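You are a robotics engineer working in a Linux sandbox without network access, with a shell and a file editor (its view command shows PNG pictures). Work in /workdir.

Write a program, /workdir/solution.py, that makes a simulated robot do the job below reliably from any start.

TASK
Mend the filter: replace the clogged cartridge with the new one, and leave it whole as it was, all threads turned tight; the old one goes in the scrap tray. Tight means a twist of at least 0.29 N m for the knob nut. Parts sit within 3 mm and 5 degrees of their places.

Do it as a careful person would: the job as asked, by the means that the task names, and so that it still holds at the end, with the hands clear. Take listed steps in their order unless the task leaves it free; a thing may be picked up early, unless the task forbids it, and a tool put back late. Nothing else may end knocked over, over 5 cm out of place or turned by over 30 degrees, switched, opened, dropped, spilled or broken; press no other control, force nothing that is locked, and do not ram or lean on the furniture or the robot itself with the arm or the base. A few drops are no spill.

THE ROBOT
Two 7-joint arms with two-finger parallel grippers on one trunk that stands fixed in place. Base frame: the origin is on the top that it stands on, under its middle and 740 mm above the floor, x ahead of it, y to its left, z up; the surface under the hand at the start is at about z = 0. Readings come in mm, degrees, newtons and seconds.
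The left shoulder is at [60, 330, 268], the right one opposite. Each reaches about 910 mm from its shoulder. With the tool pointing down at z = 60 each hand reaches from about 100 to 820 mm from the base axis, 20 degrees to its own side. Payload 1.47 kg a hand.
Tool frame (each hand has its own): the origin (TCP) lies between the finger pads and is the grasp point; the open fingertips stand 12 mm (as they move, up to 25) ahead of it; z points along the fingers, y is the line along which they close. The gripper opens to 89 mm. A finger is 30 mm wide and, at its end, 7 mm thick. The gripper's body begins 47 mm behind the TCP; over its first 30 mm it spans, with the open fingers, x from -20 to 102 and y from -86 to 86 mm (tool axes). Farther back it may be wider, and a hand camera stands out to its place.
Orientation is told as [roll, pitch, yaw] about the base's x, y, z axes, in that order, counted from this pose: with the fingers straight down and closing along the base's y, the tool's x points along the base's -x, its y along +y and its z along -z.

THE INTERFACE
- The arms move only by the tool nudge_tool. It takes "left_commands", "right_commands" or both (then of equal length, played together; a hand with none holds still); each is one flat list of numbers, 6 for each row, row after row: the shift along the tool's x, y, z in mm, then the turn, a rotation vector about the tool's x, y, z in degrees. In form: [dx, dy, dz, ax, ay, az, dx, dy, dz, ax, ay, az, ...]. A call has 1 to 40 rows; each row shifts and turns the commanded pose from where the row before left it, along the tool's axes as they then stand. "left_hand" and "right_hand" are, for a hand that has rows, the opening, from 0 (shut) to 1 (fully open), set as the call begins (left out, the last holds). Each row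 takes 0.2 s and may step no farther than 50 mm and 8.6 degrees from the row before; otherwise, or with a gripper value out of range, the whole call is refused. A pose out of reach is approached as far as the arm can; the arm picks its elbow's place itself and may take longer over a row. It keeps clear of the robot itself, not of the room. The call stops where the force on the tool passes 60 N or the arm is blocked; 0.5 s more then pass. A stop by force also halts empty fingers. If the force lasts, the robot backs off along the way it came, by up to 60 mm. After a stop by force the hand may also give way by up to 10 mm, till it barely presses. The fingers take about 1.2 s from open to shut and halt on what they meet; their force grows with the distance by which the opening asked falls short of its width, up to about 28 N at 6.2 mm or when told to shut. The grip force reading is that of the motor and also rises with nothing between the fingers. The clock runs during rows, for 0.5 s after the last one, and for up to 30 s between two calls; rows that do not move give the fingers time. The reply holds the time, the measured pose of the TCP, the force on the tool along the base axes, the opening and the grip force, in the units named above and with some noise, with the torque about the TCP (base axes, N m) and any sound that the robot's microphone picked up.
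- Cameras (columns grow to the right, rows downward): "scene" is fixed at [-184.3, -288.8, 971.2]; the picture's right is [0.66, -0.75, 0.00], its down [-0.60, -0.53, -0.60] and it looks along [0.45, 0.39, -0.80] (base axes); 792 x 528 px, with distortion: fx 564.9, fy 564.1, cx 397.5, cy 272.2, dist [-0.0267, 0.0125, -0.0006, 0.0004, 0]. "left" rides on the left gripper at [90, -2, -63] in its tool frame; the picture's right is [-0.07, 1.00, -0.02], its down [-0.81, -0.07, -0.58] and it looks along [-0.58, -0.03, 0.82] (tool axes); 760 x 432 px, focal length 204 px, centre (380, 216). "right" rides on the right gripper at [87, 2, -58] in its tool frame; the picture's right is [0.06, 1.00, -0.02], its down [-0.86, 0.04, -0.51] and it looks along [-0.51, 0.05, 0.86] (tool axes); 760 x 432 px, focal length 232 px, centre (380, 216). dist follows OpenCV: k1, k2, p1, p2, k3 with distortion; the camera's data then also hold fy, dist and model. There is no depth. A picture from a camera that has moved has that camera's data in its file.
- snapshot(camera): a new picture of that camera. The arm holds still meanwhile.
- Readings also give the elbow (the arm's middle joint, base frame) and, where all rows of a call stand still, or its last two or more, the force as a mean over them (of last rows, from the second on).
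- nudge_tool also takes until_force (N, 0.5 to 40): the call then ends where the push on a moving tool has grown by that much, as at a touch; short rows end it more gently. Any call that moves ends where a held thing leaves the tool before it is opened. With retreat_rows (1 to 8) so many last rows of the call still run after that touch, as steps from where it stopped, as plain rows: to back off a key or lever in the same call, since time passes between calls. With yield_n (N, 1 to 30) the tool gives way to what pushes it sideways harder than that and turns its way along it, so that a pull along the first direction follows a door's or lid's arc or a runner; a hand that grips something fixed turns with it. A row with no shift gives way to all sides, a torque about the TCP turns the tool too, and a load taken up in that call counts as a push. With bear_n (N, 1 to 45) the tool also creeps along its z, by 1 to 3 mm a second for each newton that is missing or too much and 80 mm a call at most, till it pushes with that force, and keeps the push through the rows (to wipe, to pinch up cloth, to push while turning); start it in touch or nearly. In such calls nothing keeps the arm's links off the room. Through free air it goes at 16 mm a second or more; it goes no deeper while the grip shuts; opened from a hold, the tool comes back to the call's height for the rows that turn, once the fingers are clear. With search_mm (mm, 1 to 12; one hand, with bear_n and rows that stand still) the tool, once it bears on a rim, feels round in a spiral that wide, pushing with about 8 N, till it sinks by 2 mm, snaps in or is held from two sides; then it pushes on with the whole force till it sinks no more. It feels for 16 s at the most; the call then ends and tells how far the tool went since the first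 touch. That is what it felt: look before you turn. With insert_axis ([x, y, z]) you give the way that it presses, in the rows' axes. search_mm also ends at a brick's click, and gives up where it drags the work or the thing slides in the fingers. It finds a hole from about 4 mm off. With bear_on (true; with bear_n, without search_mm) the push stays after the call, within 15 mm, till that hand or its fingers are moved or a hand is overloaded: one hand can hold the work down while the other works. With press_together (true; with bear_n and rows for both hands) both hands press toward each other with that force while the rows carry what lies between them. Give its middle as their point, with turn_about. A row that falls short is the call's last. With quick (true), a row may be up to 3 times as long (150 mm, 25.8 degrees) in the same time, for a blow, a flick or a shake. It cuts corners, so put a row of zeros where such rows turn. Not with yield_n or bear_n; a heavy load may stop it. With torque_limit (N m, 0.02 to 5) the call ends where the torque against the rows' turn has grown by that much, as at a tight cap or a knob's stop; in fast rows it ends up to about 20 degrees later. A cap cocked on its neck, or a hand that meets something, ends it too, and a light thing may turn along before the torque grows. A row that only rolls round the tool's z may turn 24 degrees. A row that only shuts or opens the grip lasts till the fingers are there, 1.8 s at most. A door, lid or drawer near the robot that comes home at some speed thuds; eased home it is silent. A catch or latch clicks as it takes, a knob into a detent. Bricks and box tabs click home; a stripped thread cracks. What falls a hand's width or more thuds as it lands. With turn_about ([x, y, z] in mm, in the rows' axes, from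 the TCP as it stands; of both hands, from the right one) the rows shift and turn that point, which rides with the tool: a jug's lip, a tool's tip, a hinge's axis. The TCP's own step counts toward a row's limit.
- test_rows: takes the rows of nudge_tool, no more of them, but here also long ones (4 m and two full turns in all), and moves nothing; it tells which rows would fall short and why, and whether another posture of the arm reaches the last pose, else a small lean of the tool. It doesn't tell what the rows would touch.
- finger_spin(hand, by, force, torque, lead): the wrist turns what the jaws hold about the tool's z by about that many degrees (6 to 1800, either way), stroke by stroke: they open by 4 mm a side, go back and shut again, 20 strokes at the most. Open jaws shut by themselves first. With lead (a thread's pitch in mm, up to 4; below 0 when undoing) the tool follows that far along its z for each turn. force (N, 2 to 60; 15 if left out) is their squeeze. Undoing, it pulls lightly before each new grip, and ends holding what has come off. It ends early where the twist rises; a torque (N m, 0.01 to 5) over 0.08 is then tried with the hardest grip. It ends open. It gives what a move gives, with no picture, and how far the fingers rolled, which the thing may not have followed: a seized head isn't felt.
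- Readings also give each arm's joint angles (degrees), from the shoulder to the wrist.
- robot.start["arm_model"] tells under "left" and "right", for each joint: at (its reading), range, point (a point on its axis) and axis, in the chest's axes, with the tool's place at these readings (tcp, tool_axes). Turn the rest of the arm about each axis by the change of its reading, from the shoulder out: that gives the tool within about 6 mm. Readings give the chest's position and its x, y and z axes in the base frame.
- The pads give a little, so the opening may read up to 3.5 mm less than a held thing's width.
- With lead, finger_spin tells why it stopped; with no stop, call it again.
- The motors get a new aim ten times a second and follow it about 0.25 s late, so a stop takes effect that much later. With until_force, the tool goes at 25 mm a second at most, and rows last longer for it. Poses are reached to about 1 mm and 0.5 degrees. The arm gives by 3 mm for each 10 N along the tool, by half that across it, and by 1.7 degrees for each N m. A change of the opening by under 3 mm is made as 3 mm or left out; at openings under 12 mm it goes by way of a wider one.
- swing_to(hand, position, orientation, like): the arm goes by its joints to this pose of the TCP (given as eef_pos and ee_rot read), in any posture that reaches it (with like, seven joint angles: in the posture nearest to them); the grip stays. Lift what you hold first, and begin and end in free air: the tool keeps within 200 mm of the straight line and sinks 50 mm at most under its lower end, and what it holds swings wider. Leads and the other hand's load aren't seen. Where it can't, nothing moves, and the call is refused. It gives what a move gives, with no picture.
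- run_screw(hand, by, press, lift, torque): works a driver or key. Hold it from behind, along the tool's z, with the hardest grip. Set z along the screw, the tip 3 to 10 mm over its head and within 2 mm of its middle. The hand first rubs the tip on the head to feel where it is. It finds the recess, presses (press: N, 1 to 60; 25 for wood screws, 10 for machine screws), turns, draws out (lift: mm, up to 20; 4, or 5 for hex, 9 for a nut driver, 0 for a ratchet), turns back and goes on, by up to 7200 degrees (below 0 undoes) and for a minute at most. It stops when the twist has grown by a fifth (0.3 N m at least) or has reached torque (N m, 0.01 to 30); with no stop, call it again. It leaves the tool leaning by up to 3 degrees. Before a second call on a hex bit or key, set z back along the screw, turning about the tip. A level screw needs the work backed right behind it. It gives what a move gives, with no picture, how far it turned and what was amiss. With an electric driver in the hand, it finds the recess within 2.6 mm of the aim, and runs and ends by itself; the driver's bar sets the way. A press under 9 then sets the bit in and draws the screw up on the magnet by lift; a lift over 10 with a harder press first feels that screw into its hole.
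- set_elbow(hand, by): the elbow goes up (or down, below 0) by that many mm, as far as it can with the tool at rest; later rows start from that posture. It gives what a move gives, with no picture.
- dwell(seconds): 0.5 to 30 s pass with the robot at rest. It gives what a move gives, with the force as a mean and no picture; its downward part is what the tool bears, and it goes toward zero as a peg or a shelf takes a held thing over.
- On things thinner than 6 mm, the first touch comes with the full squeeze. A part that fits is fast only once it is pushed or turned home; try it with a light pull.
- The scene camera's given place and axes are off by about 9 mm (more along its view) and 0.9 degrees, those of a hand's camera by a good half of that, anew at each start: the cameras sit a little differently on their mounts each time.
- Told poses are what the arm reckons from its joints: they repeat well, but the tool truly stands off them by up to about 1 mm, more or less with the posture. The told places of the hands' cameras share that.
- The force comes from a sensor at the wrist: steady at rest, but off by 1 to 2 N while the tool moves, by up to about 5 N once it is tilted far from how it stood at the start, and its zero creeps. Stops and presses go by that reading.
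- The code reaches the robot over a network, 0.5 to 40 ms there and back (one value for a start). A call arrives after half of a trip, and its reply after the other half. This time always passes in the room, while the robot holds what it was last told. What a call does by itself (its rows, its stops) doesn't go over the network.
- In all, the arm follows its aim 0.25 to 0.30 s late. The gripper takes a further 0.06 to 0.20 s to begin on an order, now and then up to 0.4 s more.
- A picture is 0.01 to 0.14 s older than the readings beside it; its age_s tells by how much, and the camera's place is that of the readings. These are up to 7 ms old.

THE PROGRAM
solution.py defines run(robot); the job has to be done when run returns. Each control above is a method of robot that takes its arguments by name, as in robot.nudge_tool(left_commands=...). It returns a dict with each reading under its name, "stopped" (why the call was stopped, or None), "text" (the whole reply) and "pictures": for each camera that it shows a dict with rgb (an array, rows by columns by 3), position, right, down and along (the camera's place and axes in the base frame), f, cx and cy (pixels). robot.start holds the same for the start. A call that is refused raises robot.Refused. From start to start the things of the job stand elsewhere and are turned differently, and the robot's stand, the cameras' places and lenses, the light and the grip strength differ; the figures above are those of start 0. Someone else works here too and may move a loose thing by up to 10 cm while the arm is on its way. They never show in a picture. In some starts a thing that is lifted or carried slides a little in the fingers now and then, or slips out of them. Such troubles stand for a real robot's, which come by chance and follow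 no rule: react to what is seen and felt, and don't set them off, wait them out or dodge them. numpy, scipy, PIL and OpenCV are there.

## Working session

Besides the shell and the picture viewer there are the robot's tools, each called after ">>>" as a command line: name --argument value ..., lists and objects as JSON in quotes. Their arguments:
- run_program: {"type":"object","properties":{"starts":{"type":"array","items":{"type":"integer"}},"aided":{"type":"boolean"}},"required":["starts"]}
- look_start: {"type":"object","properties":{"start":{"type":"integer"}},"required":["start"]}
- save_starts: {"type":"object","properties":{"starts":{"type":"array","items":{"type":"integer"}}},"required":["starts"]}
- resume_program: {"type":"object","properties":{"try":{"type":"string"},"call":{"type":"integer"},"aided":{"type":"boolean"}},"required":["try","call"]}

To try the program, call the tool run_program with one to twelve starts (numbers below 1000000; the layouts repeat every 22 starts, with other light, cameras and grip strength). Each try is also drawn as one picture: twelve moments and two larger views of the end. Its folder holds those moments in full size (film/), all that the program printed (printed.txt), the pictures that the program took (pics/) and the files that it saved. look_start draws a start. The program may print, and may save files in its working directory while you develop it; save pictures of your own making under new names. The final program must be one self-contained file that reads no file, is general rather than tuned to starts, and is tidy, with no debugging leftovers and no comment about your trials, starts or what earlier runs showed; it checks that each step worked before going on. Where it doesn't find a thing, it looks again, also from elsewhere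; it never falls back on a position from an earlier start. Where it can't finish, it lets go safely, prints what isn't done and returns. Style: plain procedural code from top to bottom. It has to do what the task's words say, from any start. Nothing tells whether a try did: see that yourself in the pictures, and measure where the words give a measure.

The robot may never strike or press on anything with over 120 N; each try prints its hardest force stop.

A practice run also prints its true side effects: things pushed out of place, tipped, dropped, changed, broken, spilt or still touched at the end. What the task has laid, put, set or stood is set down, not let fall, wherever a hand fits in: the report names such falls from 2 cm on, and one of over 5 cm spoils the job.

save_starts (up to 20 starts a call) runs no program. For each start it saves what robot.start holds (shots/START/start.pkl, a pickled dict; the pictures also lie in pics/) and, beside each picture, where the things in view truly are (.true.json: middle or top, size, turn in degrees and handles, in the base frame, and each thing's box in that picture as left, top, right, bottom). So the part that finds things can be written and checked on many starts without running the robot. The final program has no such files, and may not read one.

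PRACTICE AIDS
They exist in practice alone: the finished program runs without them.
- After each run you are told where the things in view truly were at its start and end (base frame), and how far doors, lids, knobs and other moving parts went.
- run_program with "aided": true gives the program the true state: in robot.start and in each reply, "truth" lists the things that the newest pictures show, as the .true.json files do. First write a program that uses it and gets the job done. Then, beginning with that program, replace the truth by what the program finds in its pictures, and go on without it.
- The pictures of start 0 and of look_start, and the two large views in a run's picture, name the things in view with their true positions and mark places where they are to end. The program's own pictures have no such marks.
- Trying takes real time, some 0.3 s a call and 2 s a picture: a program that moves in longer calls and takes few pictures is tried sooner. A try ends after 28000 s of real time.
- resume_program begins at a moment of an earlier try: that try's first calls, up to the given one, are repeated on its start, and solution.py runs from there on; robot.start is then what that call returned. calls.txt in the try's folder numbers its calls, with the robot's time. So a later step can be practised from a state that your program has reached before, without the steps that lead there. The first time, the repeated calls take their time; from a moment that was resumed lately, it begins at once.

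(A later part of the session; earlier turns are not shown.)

```bash
cd /workdir && ls && ls dev runs && cat dev/base.py && cat dev/e7.py && cat mont.py
```

```text
dev
mont.py
pics
runs
shots
solution.py
start0
view
dev:
base.py
e1.py
e2.py
e3.py
e4.py
e5.py
e6.py
e7.py
kin.py

runs:
003_start0
004_start0
005_start0
006_start19
007_start0
008_start0
009_start1
009_start10
009_start14
009_start15
009_start16
009_start17
009_start18
009_start19
009_start20
009_start3
009_start6
009_start7
import numpy as np, cv2, pickle
from scipy.spatial.transform import Rotation as Rot
DOWN = np.diag([-1.0, 1.0, -1.0])
S = {}
def rot_of(rpy): return Rot.from_euler('xyz', rpy, degrees=True).as_matrix() @ DOWN
def pose(h): return np.array(S['r'][h+'_eef_pos'], float), rot_of(S['r'][h+'_ee_rot'])
def brief(h, tag=''):
    r = S['r']
    print(tag, 't', r['time_s'], 'pos', r[h+'_eef_pos'], 'rot', r[h+'_ee_rot'], 'F', r[h+'_ft_force'], 'T', r[h+'_wrist_torque'], 'open', r[h+'_opening'], r[h+'_finger_force'], 'q', r[h+'_joint angles'], 'stop', r['stopped'])
    known=('time_s','left_','right_','chest')
    for l in r['text'].split('\n'):
        if not l.startswith(known): print('      |', l)
def call(name, **kw):
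    r = getattr(S['robot'], name)(**kw)
    if 'left_eef_pos' in r: S['r'] = r
    return r
def rows_to(p0, R0, p1, R1, step=40.0, turn=8.0):
    rv = Rot.from_matrix(R0.T @ R1).as_rotvec(degrees=True)
    n = int(max(1, np.ceil(np.linalg.norm(p1-p0)/step), np.ceil(np.linalg.norm(rv)/turn)))
    rows = []; R = R0
    for i in range(n):
        rows.append(list(R.T @ (p1-p0)/n) + list(rv/n))
        R = R @ Rot.from_rotvec(rv/n, degrees=True).as_matrix()
    return rows
def nudge(h, rows, grip=None, **kw):
    if grip is not None: kw[h+'_hand'] = float(np.clip(grip/89.0, 0, 1))
    kw[h+'_commands'] = [float(v) for row in rows for v in row]
    return call('nudge_tool', **kw)
def goto(h, p, R=None, step=40.0, still=0, **kw):
    p0, R0 = pose(h)
    rows = rows_to(p0, R0, np.array(p, float), R0 if R is None else R, step) + [[0]*6]*still
    for i in range(0, len(rows), 40):
        r = nudge(h, rows[i:i+40], **kw)
    return r
def yawR(y): return rot_of([0, 0, y])
def truth(r=None):
    r = r or call('snapshot', camera='scene')
    t = r['truth']
    return {o['name']: o for o in (t['things'] if isinstance(t, dict) else t)}
def show(names, r=None):
    T = truth(r)
    for n in names:
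        if n in T: print('   TRUE', n, {k: v for k, v in T[n].items() if k not in ('name', 'box')})
    return T
def frame(psi, lean=0):
    return Rot.from_euler('z', psi, degrees=True).as_matrix() @ Rot.from_euler('y', -lean, degrees=True).as_matrix() @ np.diag([1.,-1,-1])
def rpy(R): return [float(v) for v in Rot.from_matrix(R @ DOWN).as_euler('xyz', degrees=True)]
def brief(h, tag=''):
    r = S['r']
    print(tag, 't', r['time_s'], r[h+'_eef_pos'], r[h+'_ee_rot'], 'F', r[h+'_ft_force'], 'T', r[h+'_wrist_torque'], 'open', r[h+'_opening'], r[h+'_finger_force'], 'stop', (r['stopped'] or '')[:90])
    known=('time_s','left_','right_','chest','right joints','left joints','stopped')
    for l in r['text'].split('\n'):
        if not l.startswith(known): print('      |', l)
def show(names, r=None):
    T = truth(r)
    for n in names:
        if n in T: print('   TRUE', n, T[n]['centre'], T[n]['yaw'], T[n]['tilt'], T[n]['foot_top_z'])
    return T
P={}
def path_rows(h, a, b, step=45., start=None):
    a=np.array(a,float); b=np.array(b,float)
    n=int(max(1,np.ceil(np.linalg.norm(b[:3]-a[:3])/step),np.ceil(np.linalg.norm(b[3:]-a[3:])/7.5)))
    p0,R0=start or (a[:3],frame(*a[3:])); rows=[]
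    for i in range(1,n+1):
        c=a+(b-a)*i/n; R=frame(*c[3:])
        rows.append(list(R0.T@(c[:3]-p0))+list(Rot.from_matrix(R0.T@R).as_rotvec(degrees=True))); p0,R0=c[:3],R
    return rows
def go(h,b,step=45.,**kw):
    rows=path_rows(h,P[h],b,step,pose(h)); P[h]=np.array(b,float)
    for i in range(0,len(rows),40): r=nudge(h,rows[i:i+40],**kw)
    return r
def swing(h,b,like):
    P[h]=np.array(b,float)
    try: call('swing_to',hand=h,position=[float(v) for v in b[:3]],orientation=rpy(frame(*b[3:])),like=like)
    except Exception as e: print('REFUSED',e)
    brief(h,'swing'); print(S['r'][h+'_joint angles'])
SH=[]
def shot(h,tag):
    r=call('snapshot',camera=h); p=r['pictures'][h]
    SH.append(dict(tag=tag,pic=p,pos=pose(h)[0],R=pose(h)[1],opening=S['r'][h+'_opening'],truth=r.get('truth')))
def testp(h,pts):
    a=P[h]; p0,R0=pose(h); rows=[]
    for b in pts:
        b=np.array(b,float); n=int(max(1,np.ceil(np.abs(b[3:]-a[3:]).max()/60)))
        for i in range(1,n+1):
            c=a+(b-a)*i/n; R=frame(*c[3:])
            rows+=list(R0.T@(c[:3]-p0))+list(Rot.from_matrix(R0.T@R).as_rotvec(degrees=True)); p0,R0=c[:3],R
        a=b
    try: r=call('test_rows',**{h+'_commands':[float(v) for v in rows]})
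    except Exception as e: return 'REF '+str(e)
    return r['text'].replace('\n',' // ')
def run(robot):
    S['robot']=robot; S['r']=robot.start
    T=truth(robot.start); h='right'; Z=[0]*6
    up=[max(0,390-S['r'][k+'_eef_pos'][2])/2 for k in('left','right')]
    call('nudge_tool',left_commands=[0,0,-up[0],0,0,0]*2,right_commands=[0,0,-up[1],0,0,0]*2)
    swing('left',[430,330,390,0,0],[0,-20,0,112,0,88,0])
    swing('left',[0,690,390,100,0],[-100,-20,0,112,0,88,0])
    swing(h,[320,-260,400,0,10],[18,-46,0,129,-3,88,18]); shot(h,'survey')
    go(h,[320,130,400,0,10]); shot(h,'survey')
    c=np.array(T['knob nut']['centre'])+[0,0,12]
    a=np.degrees(np.arctan2(c[1]+330,c[0]-60))
    def view(dpsi,lean,back,side=0):
        R=frame(a+dpsi,lean); return [*(c-R[:,2]*back+R[:,1]*side),a+dpsi,lean]
    for v in [(0,0,130),(0,35,40),(-100,0,40),(0,0,30),(100,0,40)]:
        go(h,view(*v)); brief(h,'view'); shot(h,'view')
    nudge(h,[Z],grip=60)
    go(h,view(100,0,2),step=10); nudge(h,[Z],grip=0); nudge(h,[Z]*4); brief(h,'grip'); shot(h,'held')
    for k in range(8):
        nudge(h,[[0,0,0,0,0,-1.5]]*2+[Z]*2); brief(h,'undo'); show(['knob nut','filter housing'],S['r'])
    pickle.dump(SH,open('shots.pkl','wb'))
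import sys,cv2,numpy as np
def montage(files,cols,out,scale=1.0):
    ims=[cv2.imread(f) if isinstance(f,str) else f for f in files]
    ims=[cv2.resize(i,None,fx=scale,fy=scale,interpolation=cv2.INTER_AREA if scale<1 else cv2.INTER_CUBIC) for i in ims]
    h=max(i.shape[0] for i in ims); w=max(i.shape[1] for i in ims)
    rows=(len(ims)+cols-1)//cols
    M=np.zeros((rows*h,cols*w,3),np.uint8)
    for k,i in enumerate(ims):
        M[(k//cols)*h:(k//cols)*h+i.shape[0],(k%cols)*w:(k%cols)*w+i.shape[1]]=i
        if isinstance(files[k],str): cv2.putText(M,files[k][-34:],((k%cols)*w+3,(k//cols)*h+12),0,0.4,(0,255,255),1)
    cv2.imwrite(out,M)
if __name__=='__main__':
    montage(sys.argv[4:],int(sys.argv[2]),sys.argv[1],float(sys.argv[3]))
```

```bash
cd /workdir && cat dev/kin.py && grep -l REFUSED runs/009_*/printed.txt; head -c 1500 runs/009_start1/printed.txt; ls runs/009_start1 runs/009_start1/pics shots/0 shots/0/pics; cat shots/0/pics/*scene*.true.json | head -c 2500
```

```text
import numpy as np,pickle
from scipy.spatial.transform import Rotation as Rot
from scipy.optimize import least_squares
st=pickle.load(open('/workdir/shots/0/start.pkl','rb'))
def fk(h,q):
    m=st['arm_model'][h]; R=np.eye(3); t=np.zeros(3)
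    for a,p,q0,qq in zip(m['axis'],m['point'],m['at'],q):
        Q=Rot.from_rotvec(np.array(a)*(qq-q0),degrees=True).as_matrix(); p=np.array(p)
        t=t+R@(p-Q@p); R=R@Q
    return R@m['tcp']+t+[0,0,267.9], R@np.array(m['tool_axes']).T
def frame(psi, lean=0):
    return Rot.from_euler('z', psi, degrees=True).as_matrix() @ Rot.from_euler('y', -lean, degrees=True).as_matrix() @ np.diag([1.,-1,-1])
def ik(h,p,R):
    sg=1 if h=='right' else -1
    a=np.degrees(np.arctan2(p[1]+330*sg,p[0]-60))
    def f(q):
        P,Q=fk(h,q); return np.r_[P-p,300*Rot.from_matrix(Q.T@R).as_rotvec(),q[2]*.1]
    s=least_squares(f,[a*sg,0,0,110,0,70,0]); return s.x.round(1),round(s.cost,3)
if __name__=='__main__':
    print(frame(0,30).round(2))
    for h,p,psi,l in [('right',[330,-150,330],34,0),('right',[320,-60,420],0,10),('right',[320,-260,400],0,10),('right',[320,130,400],0,10),('left',[60,700,380],90,0),('left',[0,690,380],100,0),('left',[330,150,330],-34,0)]:
        print(h,p,ik(h,np.array(p,float),frame(psi,l)))
swing t 4.7 [430.3, 330.5, 390.1] [-0.3, 0.0, 180.0] F [0.0, -0.2, 0.1] T [0.04, 0.0, -0.01] open 88.8 0.1 stop 
[-0.2, -19.6, 0.2, 110.0, -0.2, 89.6, 0.0]
swing t 7.5 [-0.5, 689.5, 389.6] [-0.1, 0.1, -79.8] F [0.0, 0.0, 0.2] T [0.01, 0.0, 0.0] open 88.8 0.0 stop 
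[-96.2, -20.8, -2.5, 111.0, -1.0, 89.6, 1.6]
swing t 11.2 [319.7, -260.3, 400.3] [-0.2, 10.2, 179.9] F [-0.2, -0.1, 0.1] T [0.01, -0.01, 0.0] open 88.8 0.1 stop 
[17.7, -46.6, 0.0, 128.9, -3.0, 88.0, 17.6]
view t 17.8 [213.5, 127.4, 288.8] [0.2, 0.1, -108.3] F [-0.1, -0.2, 0.0] T [0.04, -0.02, 0.0] open 88.8 0.0 stop 
view t 19.6 [205.2, 106.0, 190.1] [0.1, 34.7, -108.5] F [-0.5, 0.5, -1.1] T [0.04, -0.08, -0.04] open 88.8 0.2 stop 
view t 23.1 [213.1, 128.1, 198.1] [0.2, -0.2, 151.6] F [-0.3, 0.4, -0.3] T [-0.05, -0.04, -0.01] open 88.8 0.1 stop 
view t 26.5 [213.0, 128.8, 188.3] [0.0, 0.1, -108.5] F [0.0, 0.0, -0.2] T [0.0, 0.0, 0.0] open 88.8 0.0 stop 
view t 30.0 [213.8, 127.1, 197.8] [0.2, 0.0, -8.6] F [0.2, 0.0, -0.2] T [0.01, 0.04, -0.01] open 88.8 0.0 stop 
grip t 35.6 [212.5, 128.5, 160.4] [0.1, 0.0, -8.5] F [-0.1, 3.0, 0.0] T [-0.01, 0.02, -0.02] open 40.7 27.9 stop 
undo t 37.0 [212.5, 128.6, 160.4] [0.1, 0.0, -5.5] F [-0.8, -0.6, 2.7] T [-0.03, -0.02, -0.03] open 40.7 28.2 stop 
   TRUE knob nut [213.0, 128.0, 146.0] 58.0 0 [135.0, 158.0]
   TRUE filter housing [213.0, 128.0, 73.0] -94.0 0 [-2.0, 148.0]
undo t 38.3 [212.5, 128.5, 160.4] [0.1, 0.0, -2.7] F [-0.5, -0.6, 2.7] T [0.0, 0.01, -0.03] open 40.7 runs/009_start1:
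calls.txt
film
film.png
pics
printed.txt
shots.pkl
solution.py

runs/009_start1/pics:
000_left.json
000_left.png
000_right.json
000_right.png
000_scene.json
000_scene.png
006_right.json
006_right.png
009_right.json
009_right.png
011_right.json
011_right.png
014_right.json
014_right.png
016_right.json
016_right.png
019_right.json
019_right.png
021_right.json
021_right.png
027_right.json
027_right.png

shots/0:
pics
start.pkl

shots/0/pics:
000_left.json
000_left.png
000_left.true.json
000_right.json
000_right.png
000_right.true.json
000_scene.json
000_scene.png
000_scene.true.json
{"time_s": 0.0, "things": [{"name": "filter housing", "centre": [163.0, 69.0, 74.0], "size": [186.0, 102.0, 149.0], "yaw": -71.0, "tilt": 0, "foot_top_z": [0.0, 148.0], "box": [319, 328, 429, 410]}, {"name": "new cartridge", "centre": [308.0, 149.0, 41.0], "size": [50.0, 50.0, 82.0], "yaw": -78.0, "tilt": 0, "foot_top_z": [0.0, 82.0], "box": [382, 265, 408, 309]}, {"name": "filter cover", "centre": [163.0, 69.0, 102.0], "size": [77.0, 77.0, 64.0], "yaw": -71.0, "tilt": 0, "foot_top_z": [70.0, 135.0], "box": [351, 326, 395, 370]}, {"name": "knob nut", "centre": [163.0, 69.0, 146.0], "size": [41.0, 41.0, 22.0], "yaw": 73.0, "tilt": 0, "foot_top_z": [135.0, 157.0], "box": [360, 317, 384, 340]}, {"name": "clogged cartridge", "centre": [163.0, 69.0, 65.0], "size": [50.0, 50.0, 82.0], "yaw": -71.0, "tilt": 0, "foot_top_z": [24.0, 106.0], "box": [358, 333, 387, 364]}, {"name": "tray", "top": [266.0, -178.0, 4.0], "size": [163.0, 121.0], "yaw": -82.0}, {"name": "leaflet", "centre": [579.0, 371.0, 132.0], "size": [420.0, 193.0, 265.0], "yaw": -87.0, "tilt": 0, "foot_top_z": [0.0, 265.0], "box": [312, 49, 504, 245]}, {"name": "scrap tray", "centre": [266.0, -178.0, 17.0], "size": [169.0, 127.0, 35.0], "yaw":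 -82.0, "tilt": 0, "foot_top_z": [0.0, 35.0], "box": [457, 358, 573, 466]}]}
```

```bash
cd /workdir && python3 mont.py view/a.png 4 0.62 $(for s in 1 3 6 7 10 14 15 16 17 18 19 20; do ls runs/009_start$s/pics/*_right.png | sed -n 2,3p; done)
```

```text
(no output)
```

View /workdir/view/a.png

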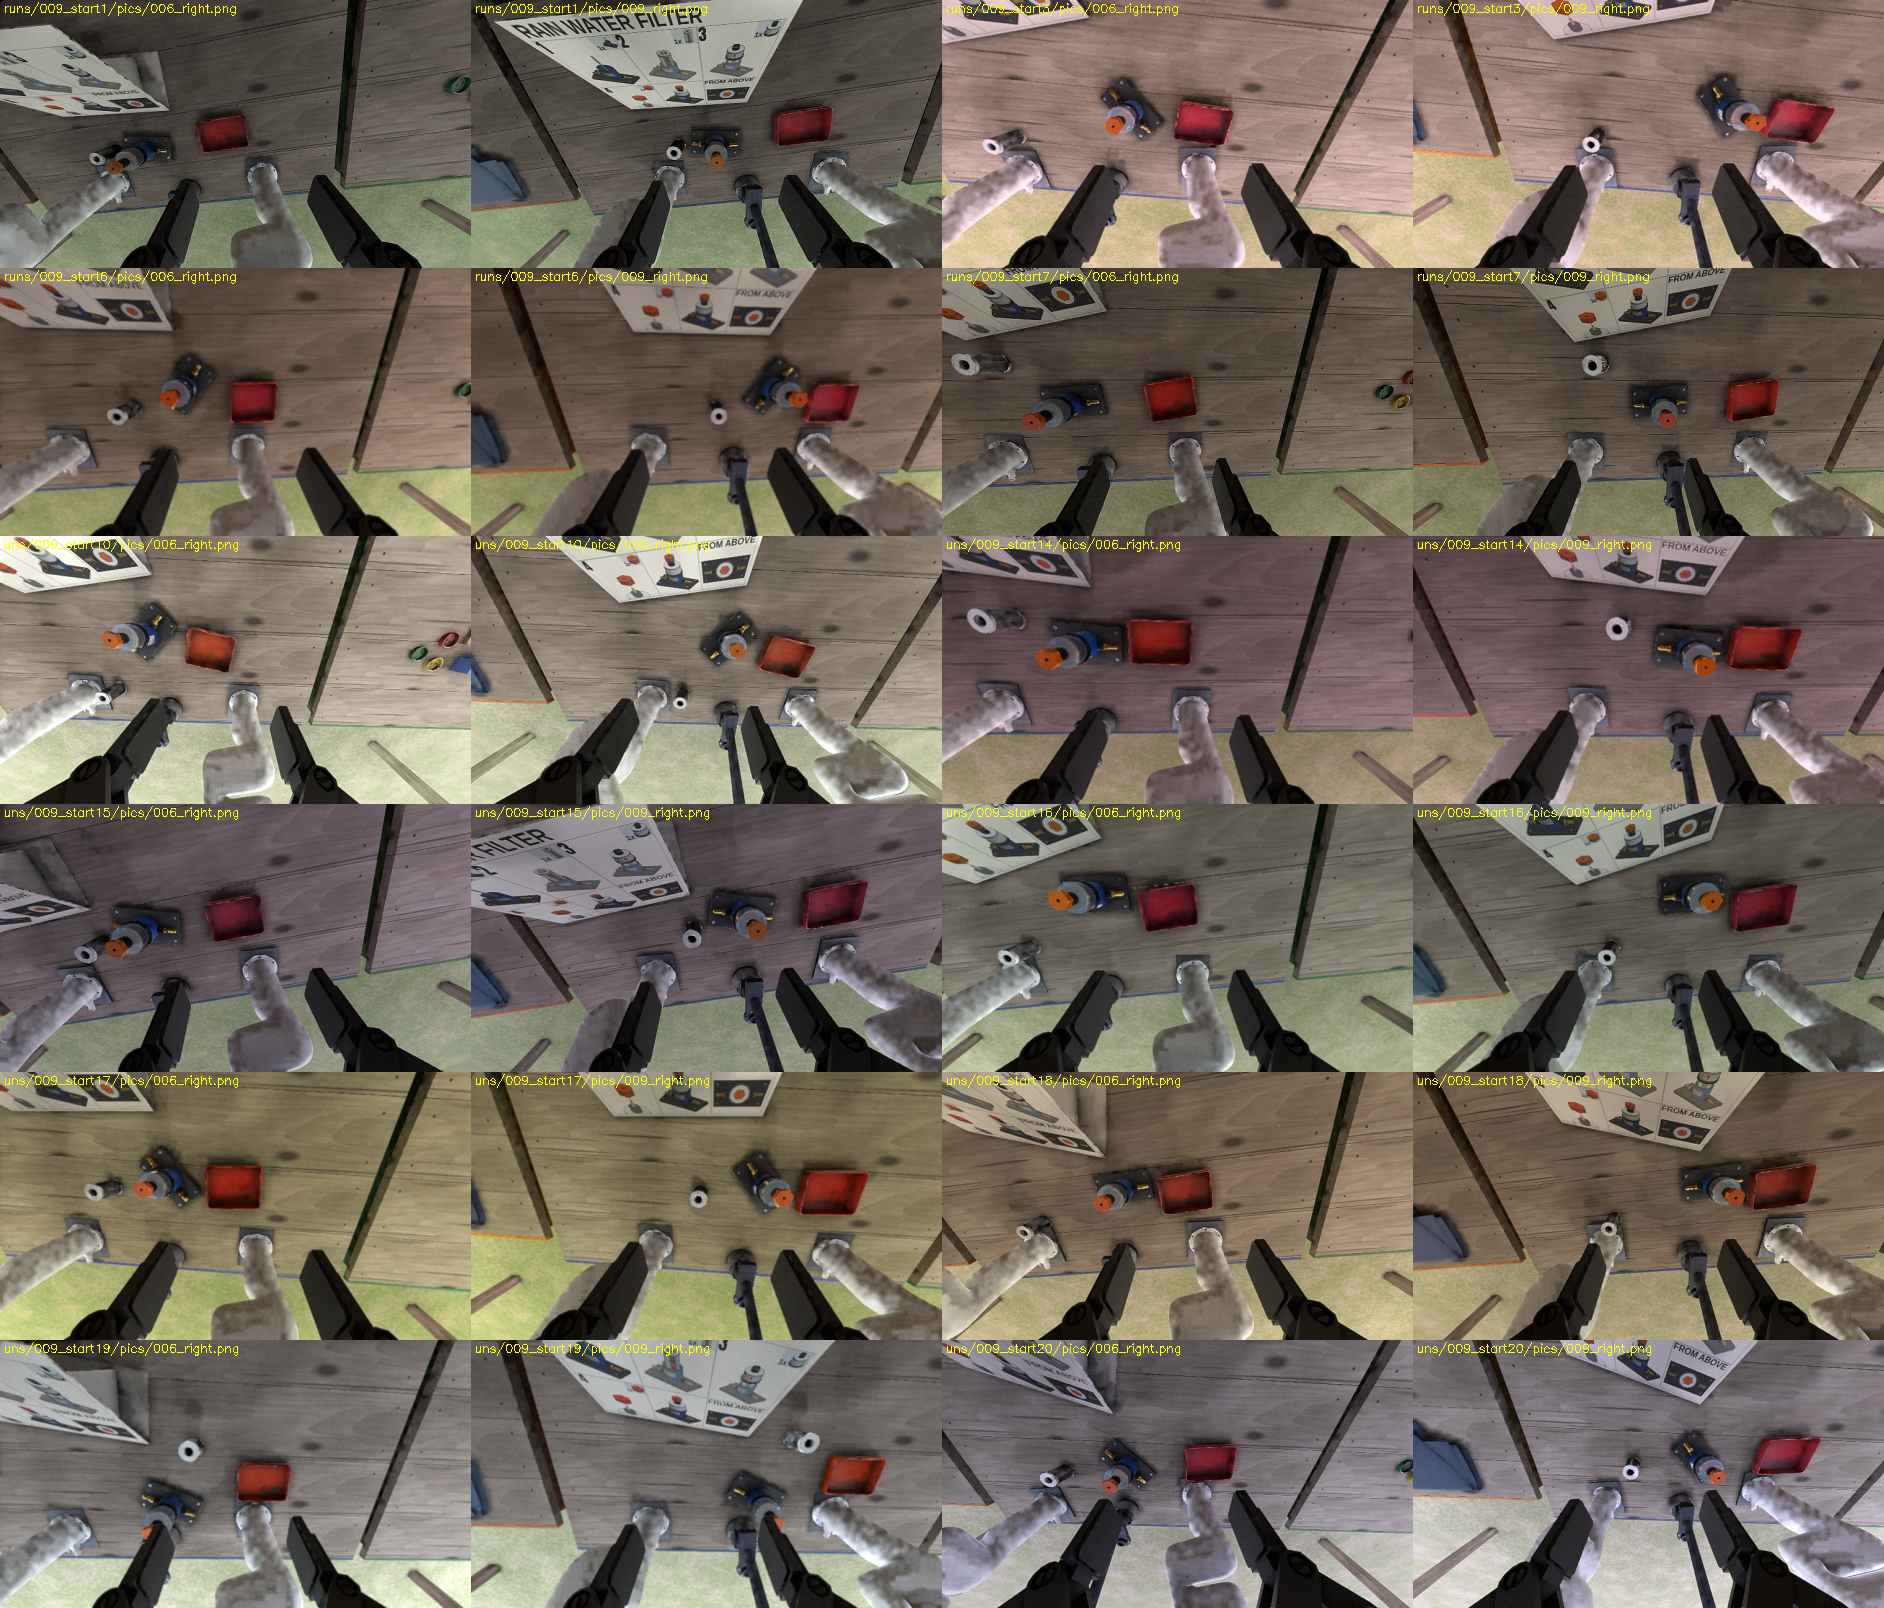

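```bash
cd /workdir && python3 mont.py view/a.png 3 0.8 $(for s in 1 7 17; do ls runs/009_start$s/pics/*_right.png | sed -n 4,9p; done)
```

```text
(no output)
```

View /workdir/view/a.png

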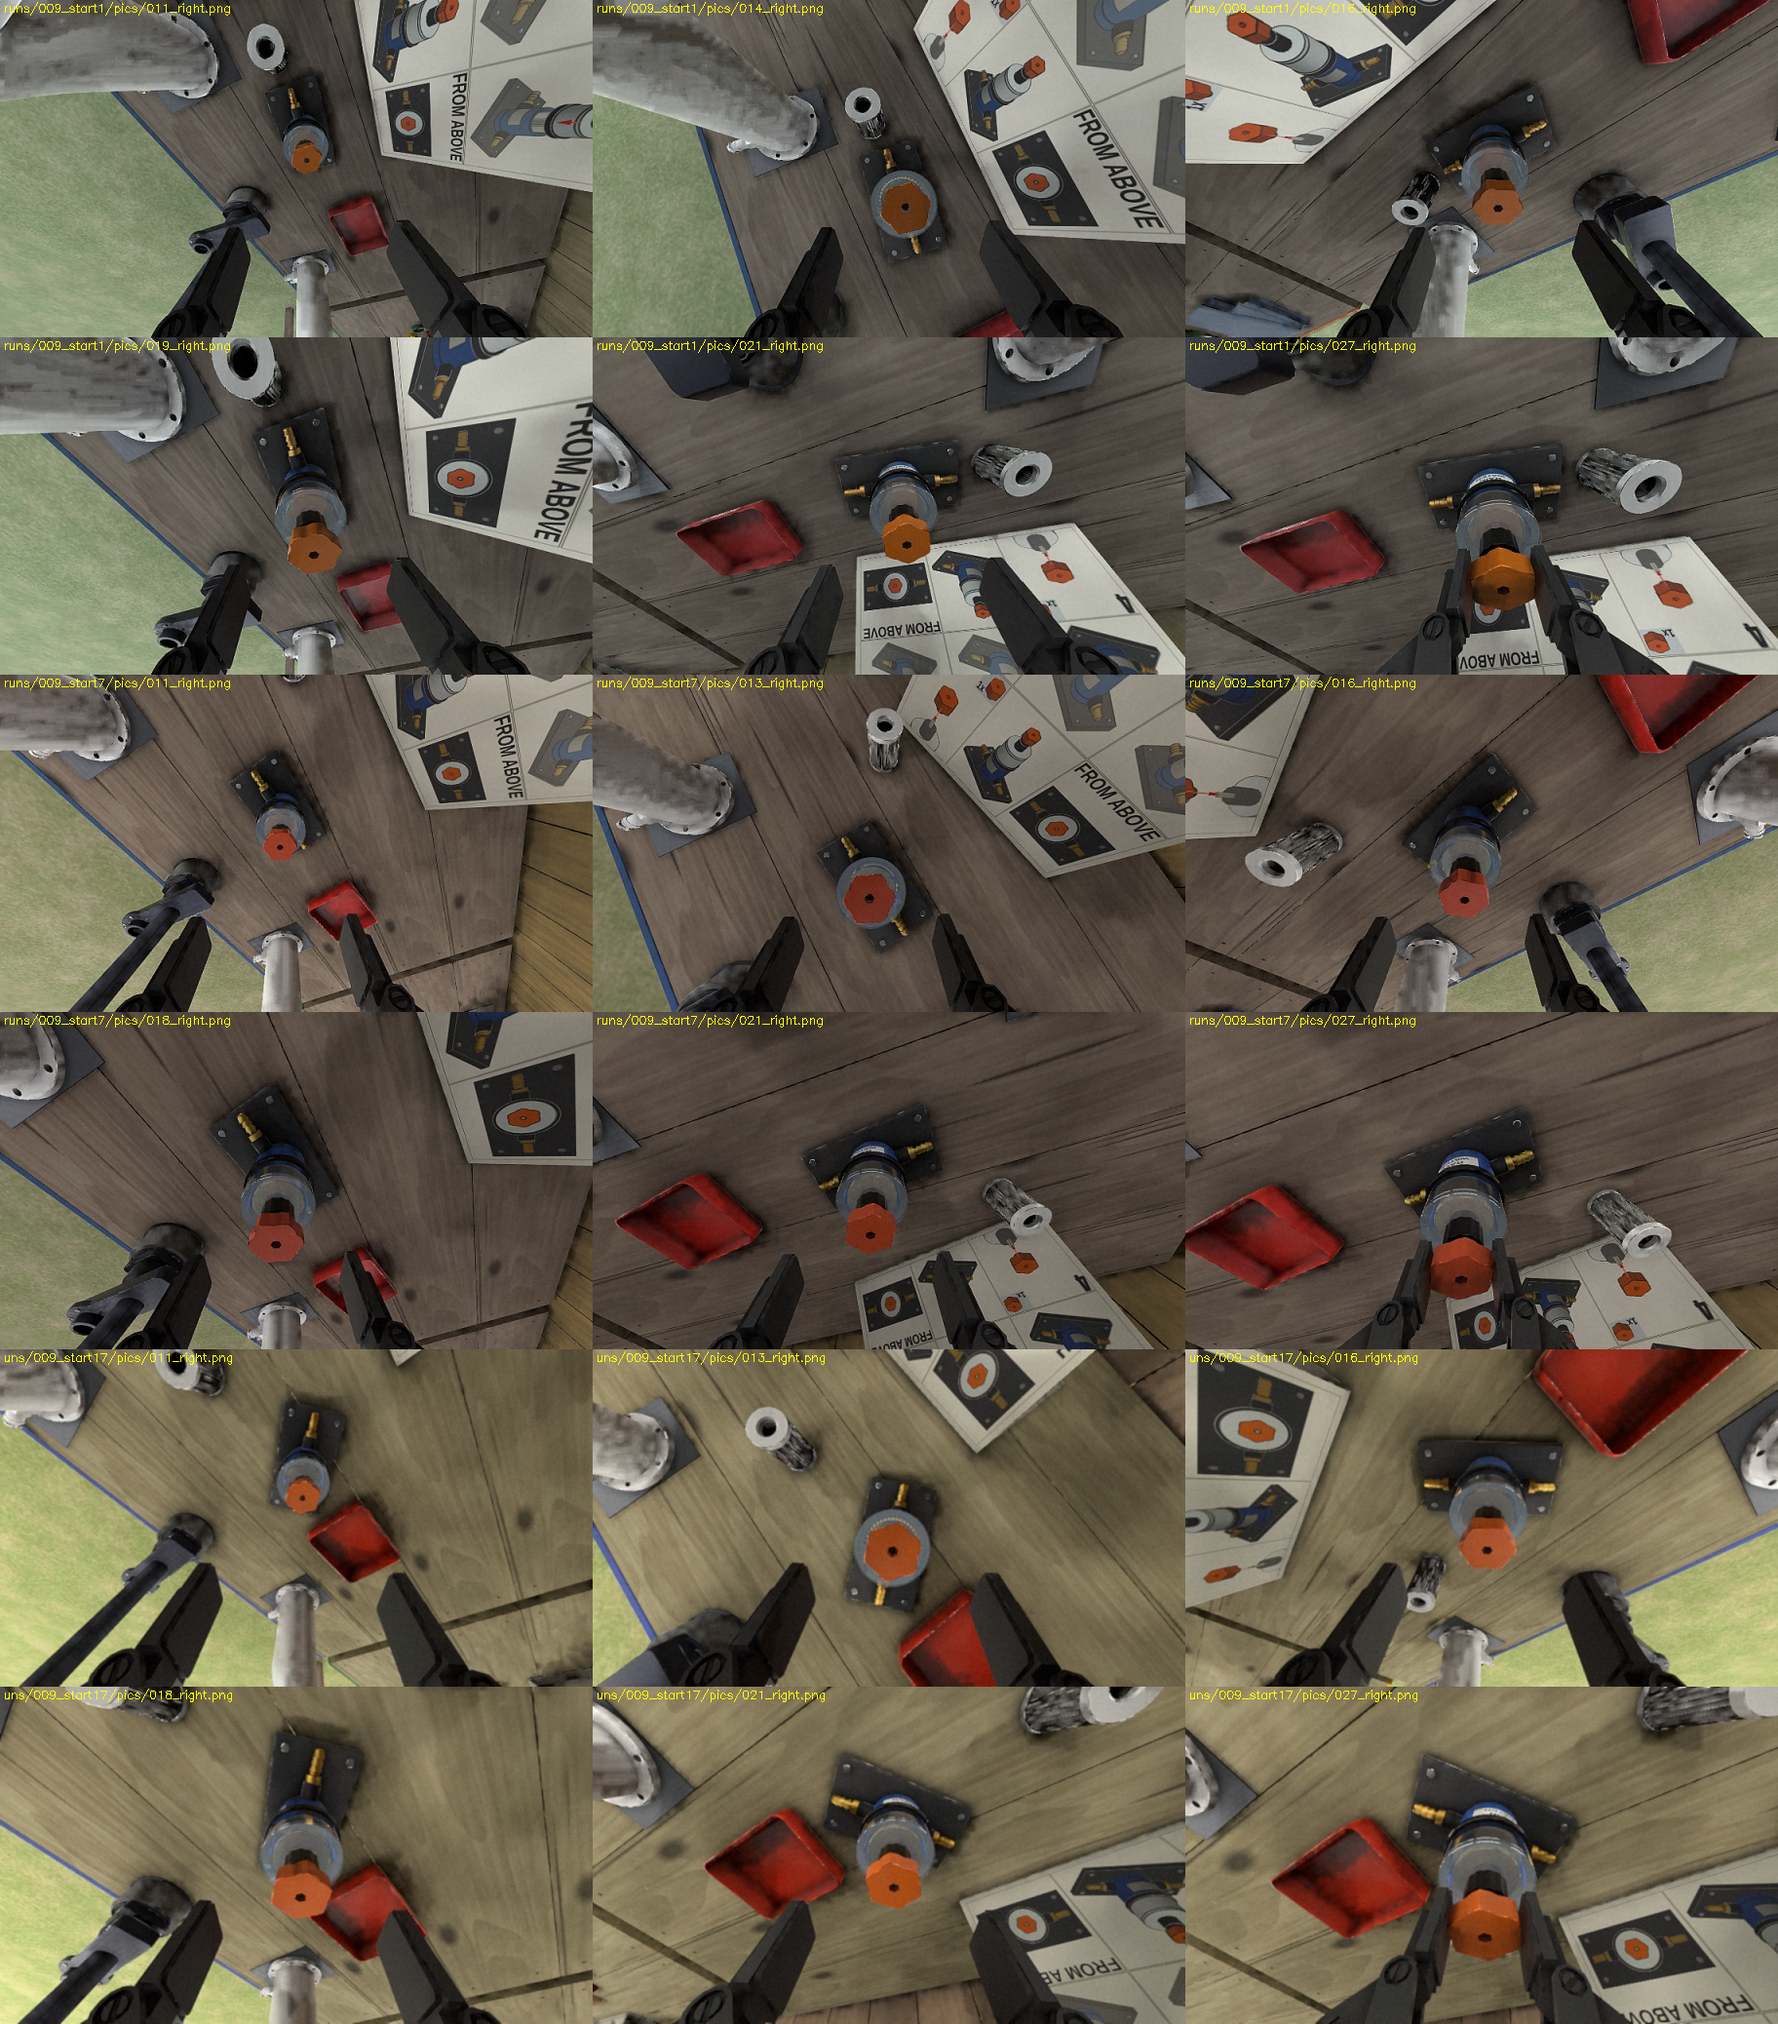

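```bash
cd /workdir && ls runs/005_start0/pics runs/007_start0/pics runs/008_start0/pics | grep png | tr '\n' ' '; python3 mont.py view/a.png 3 0.8 $(ls runs/005_start0/pics/*_right.png | tail -n +2) $(ls runs/007_start0/pics/*_right.png| tail -n +2)
```

```text
045_scene.png 046_right.png 048_scene.png 050_right.png 053_right.png 055_right.png 057_right.png 059_right.png 062_scene.png 064_scene.png 065_right.png 069_scene.png 072_right.png 075_right.png 077_right.png 079_right.png 082_right.png 084_right.png 086_scene.png 088_scene.png 089_right.png 093_scene.png 096_right.png 099_right.png 101_right.png 103_right.png 108_right.png 110_right.png 112_scene.png 121_right.png 133_scene.png 136_right.png 140_right.png 143_scene.png 158_scene.png 162_right.png 164_right.png 168_scene.png 171_scene.png 172_right.png 185_scene.png 189_scene.png 
```

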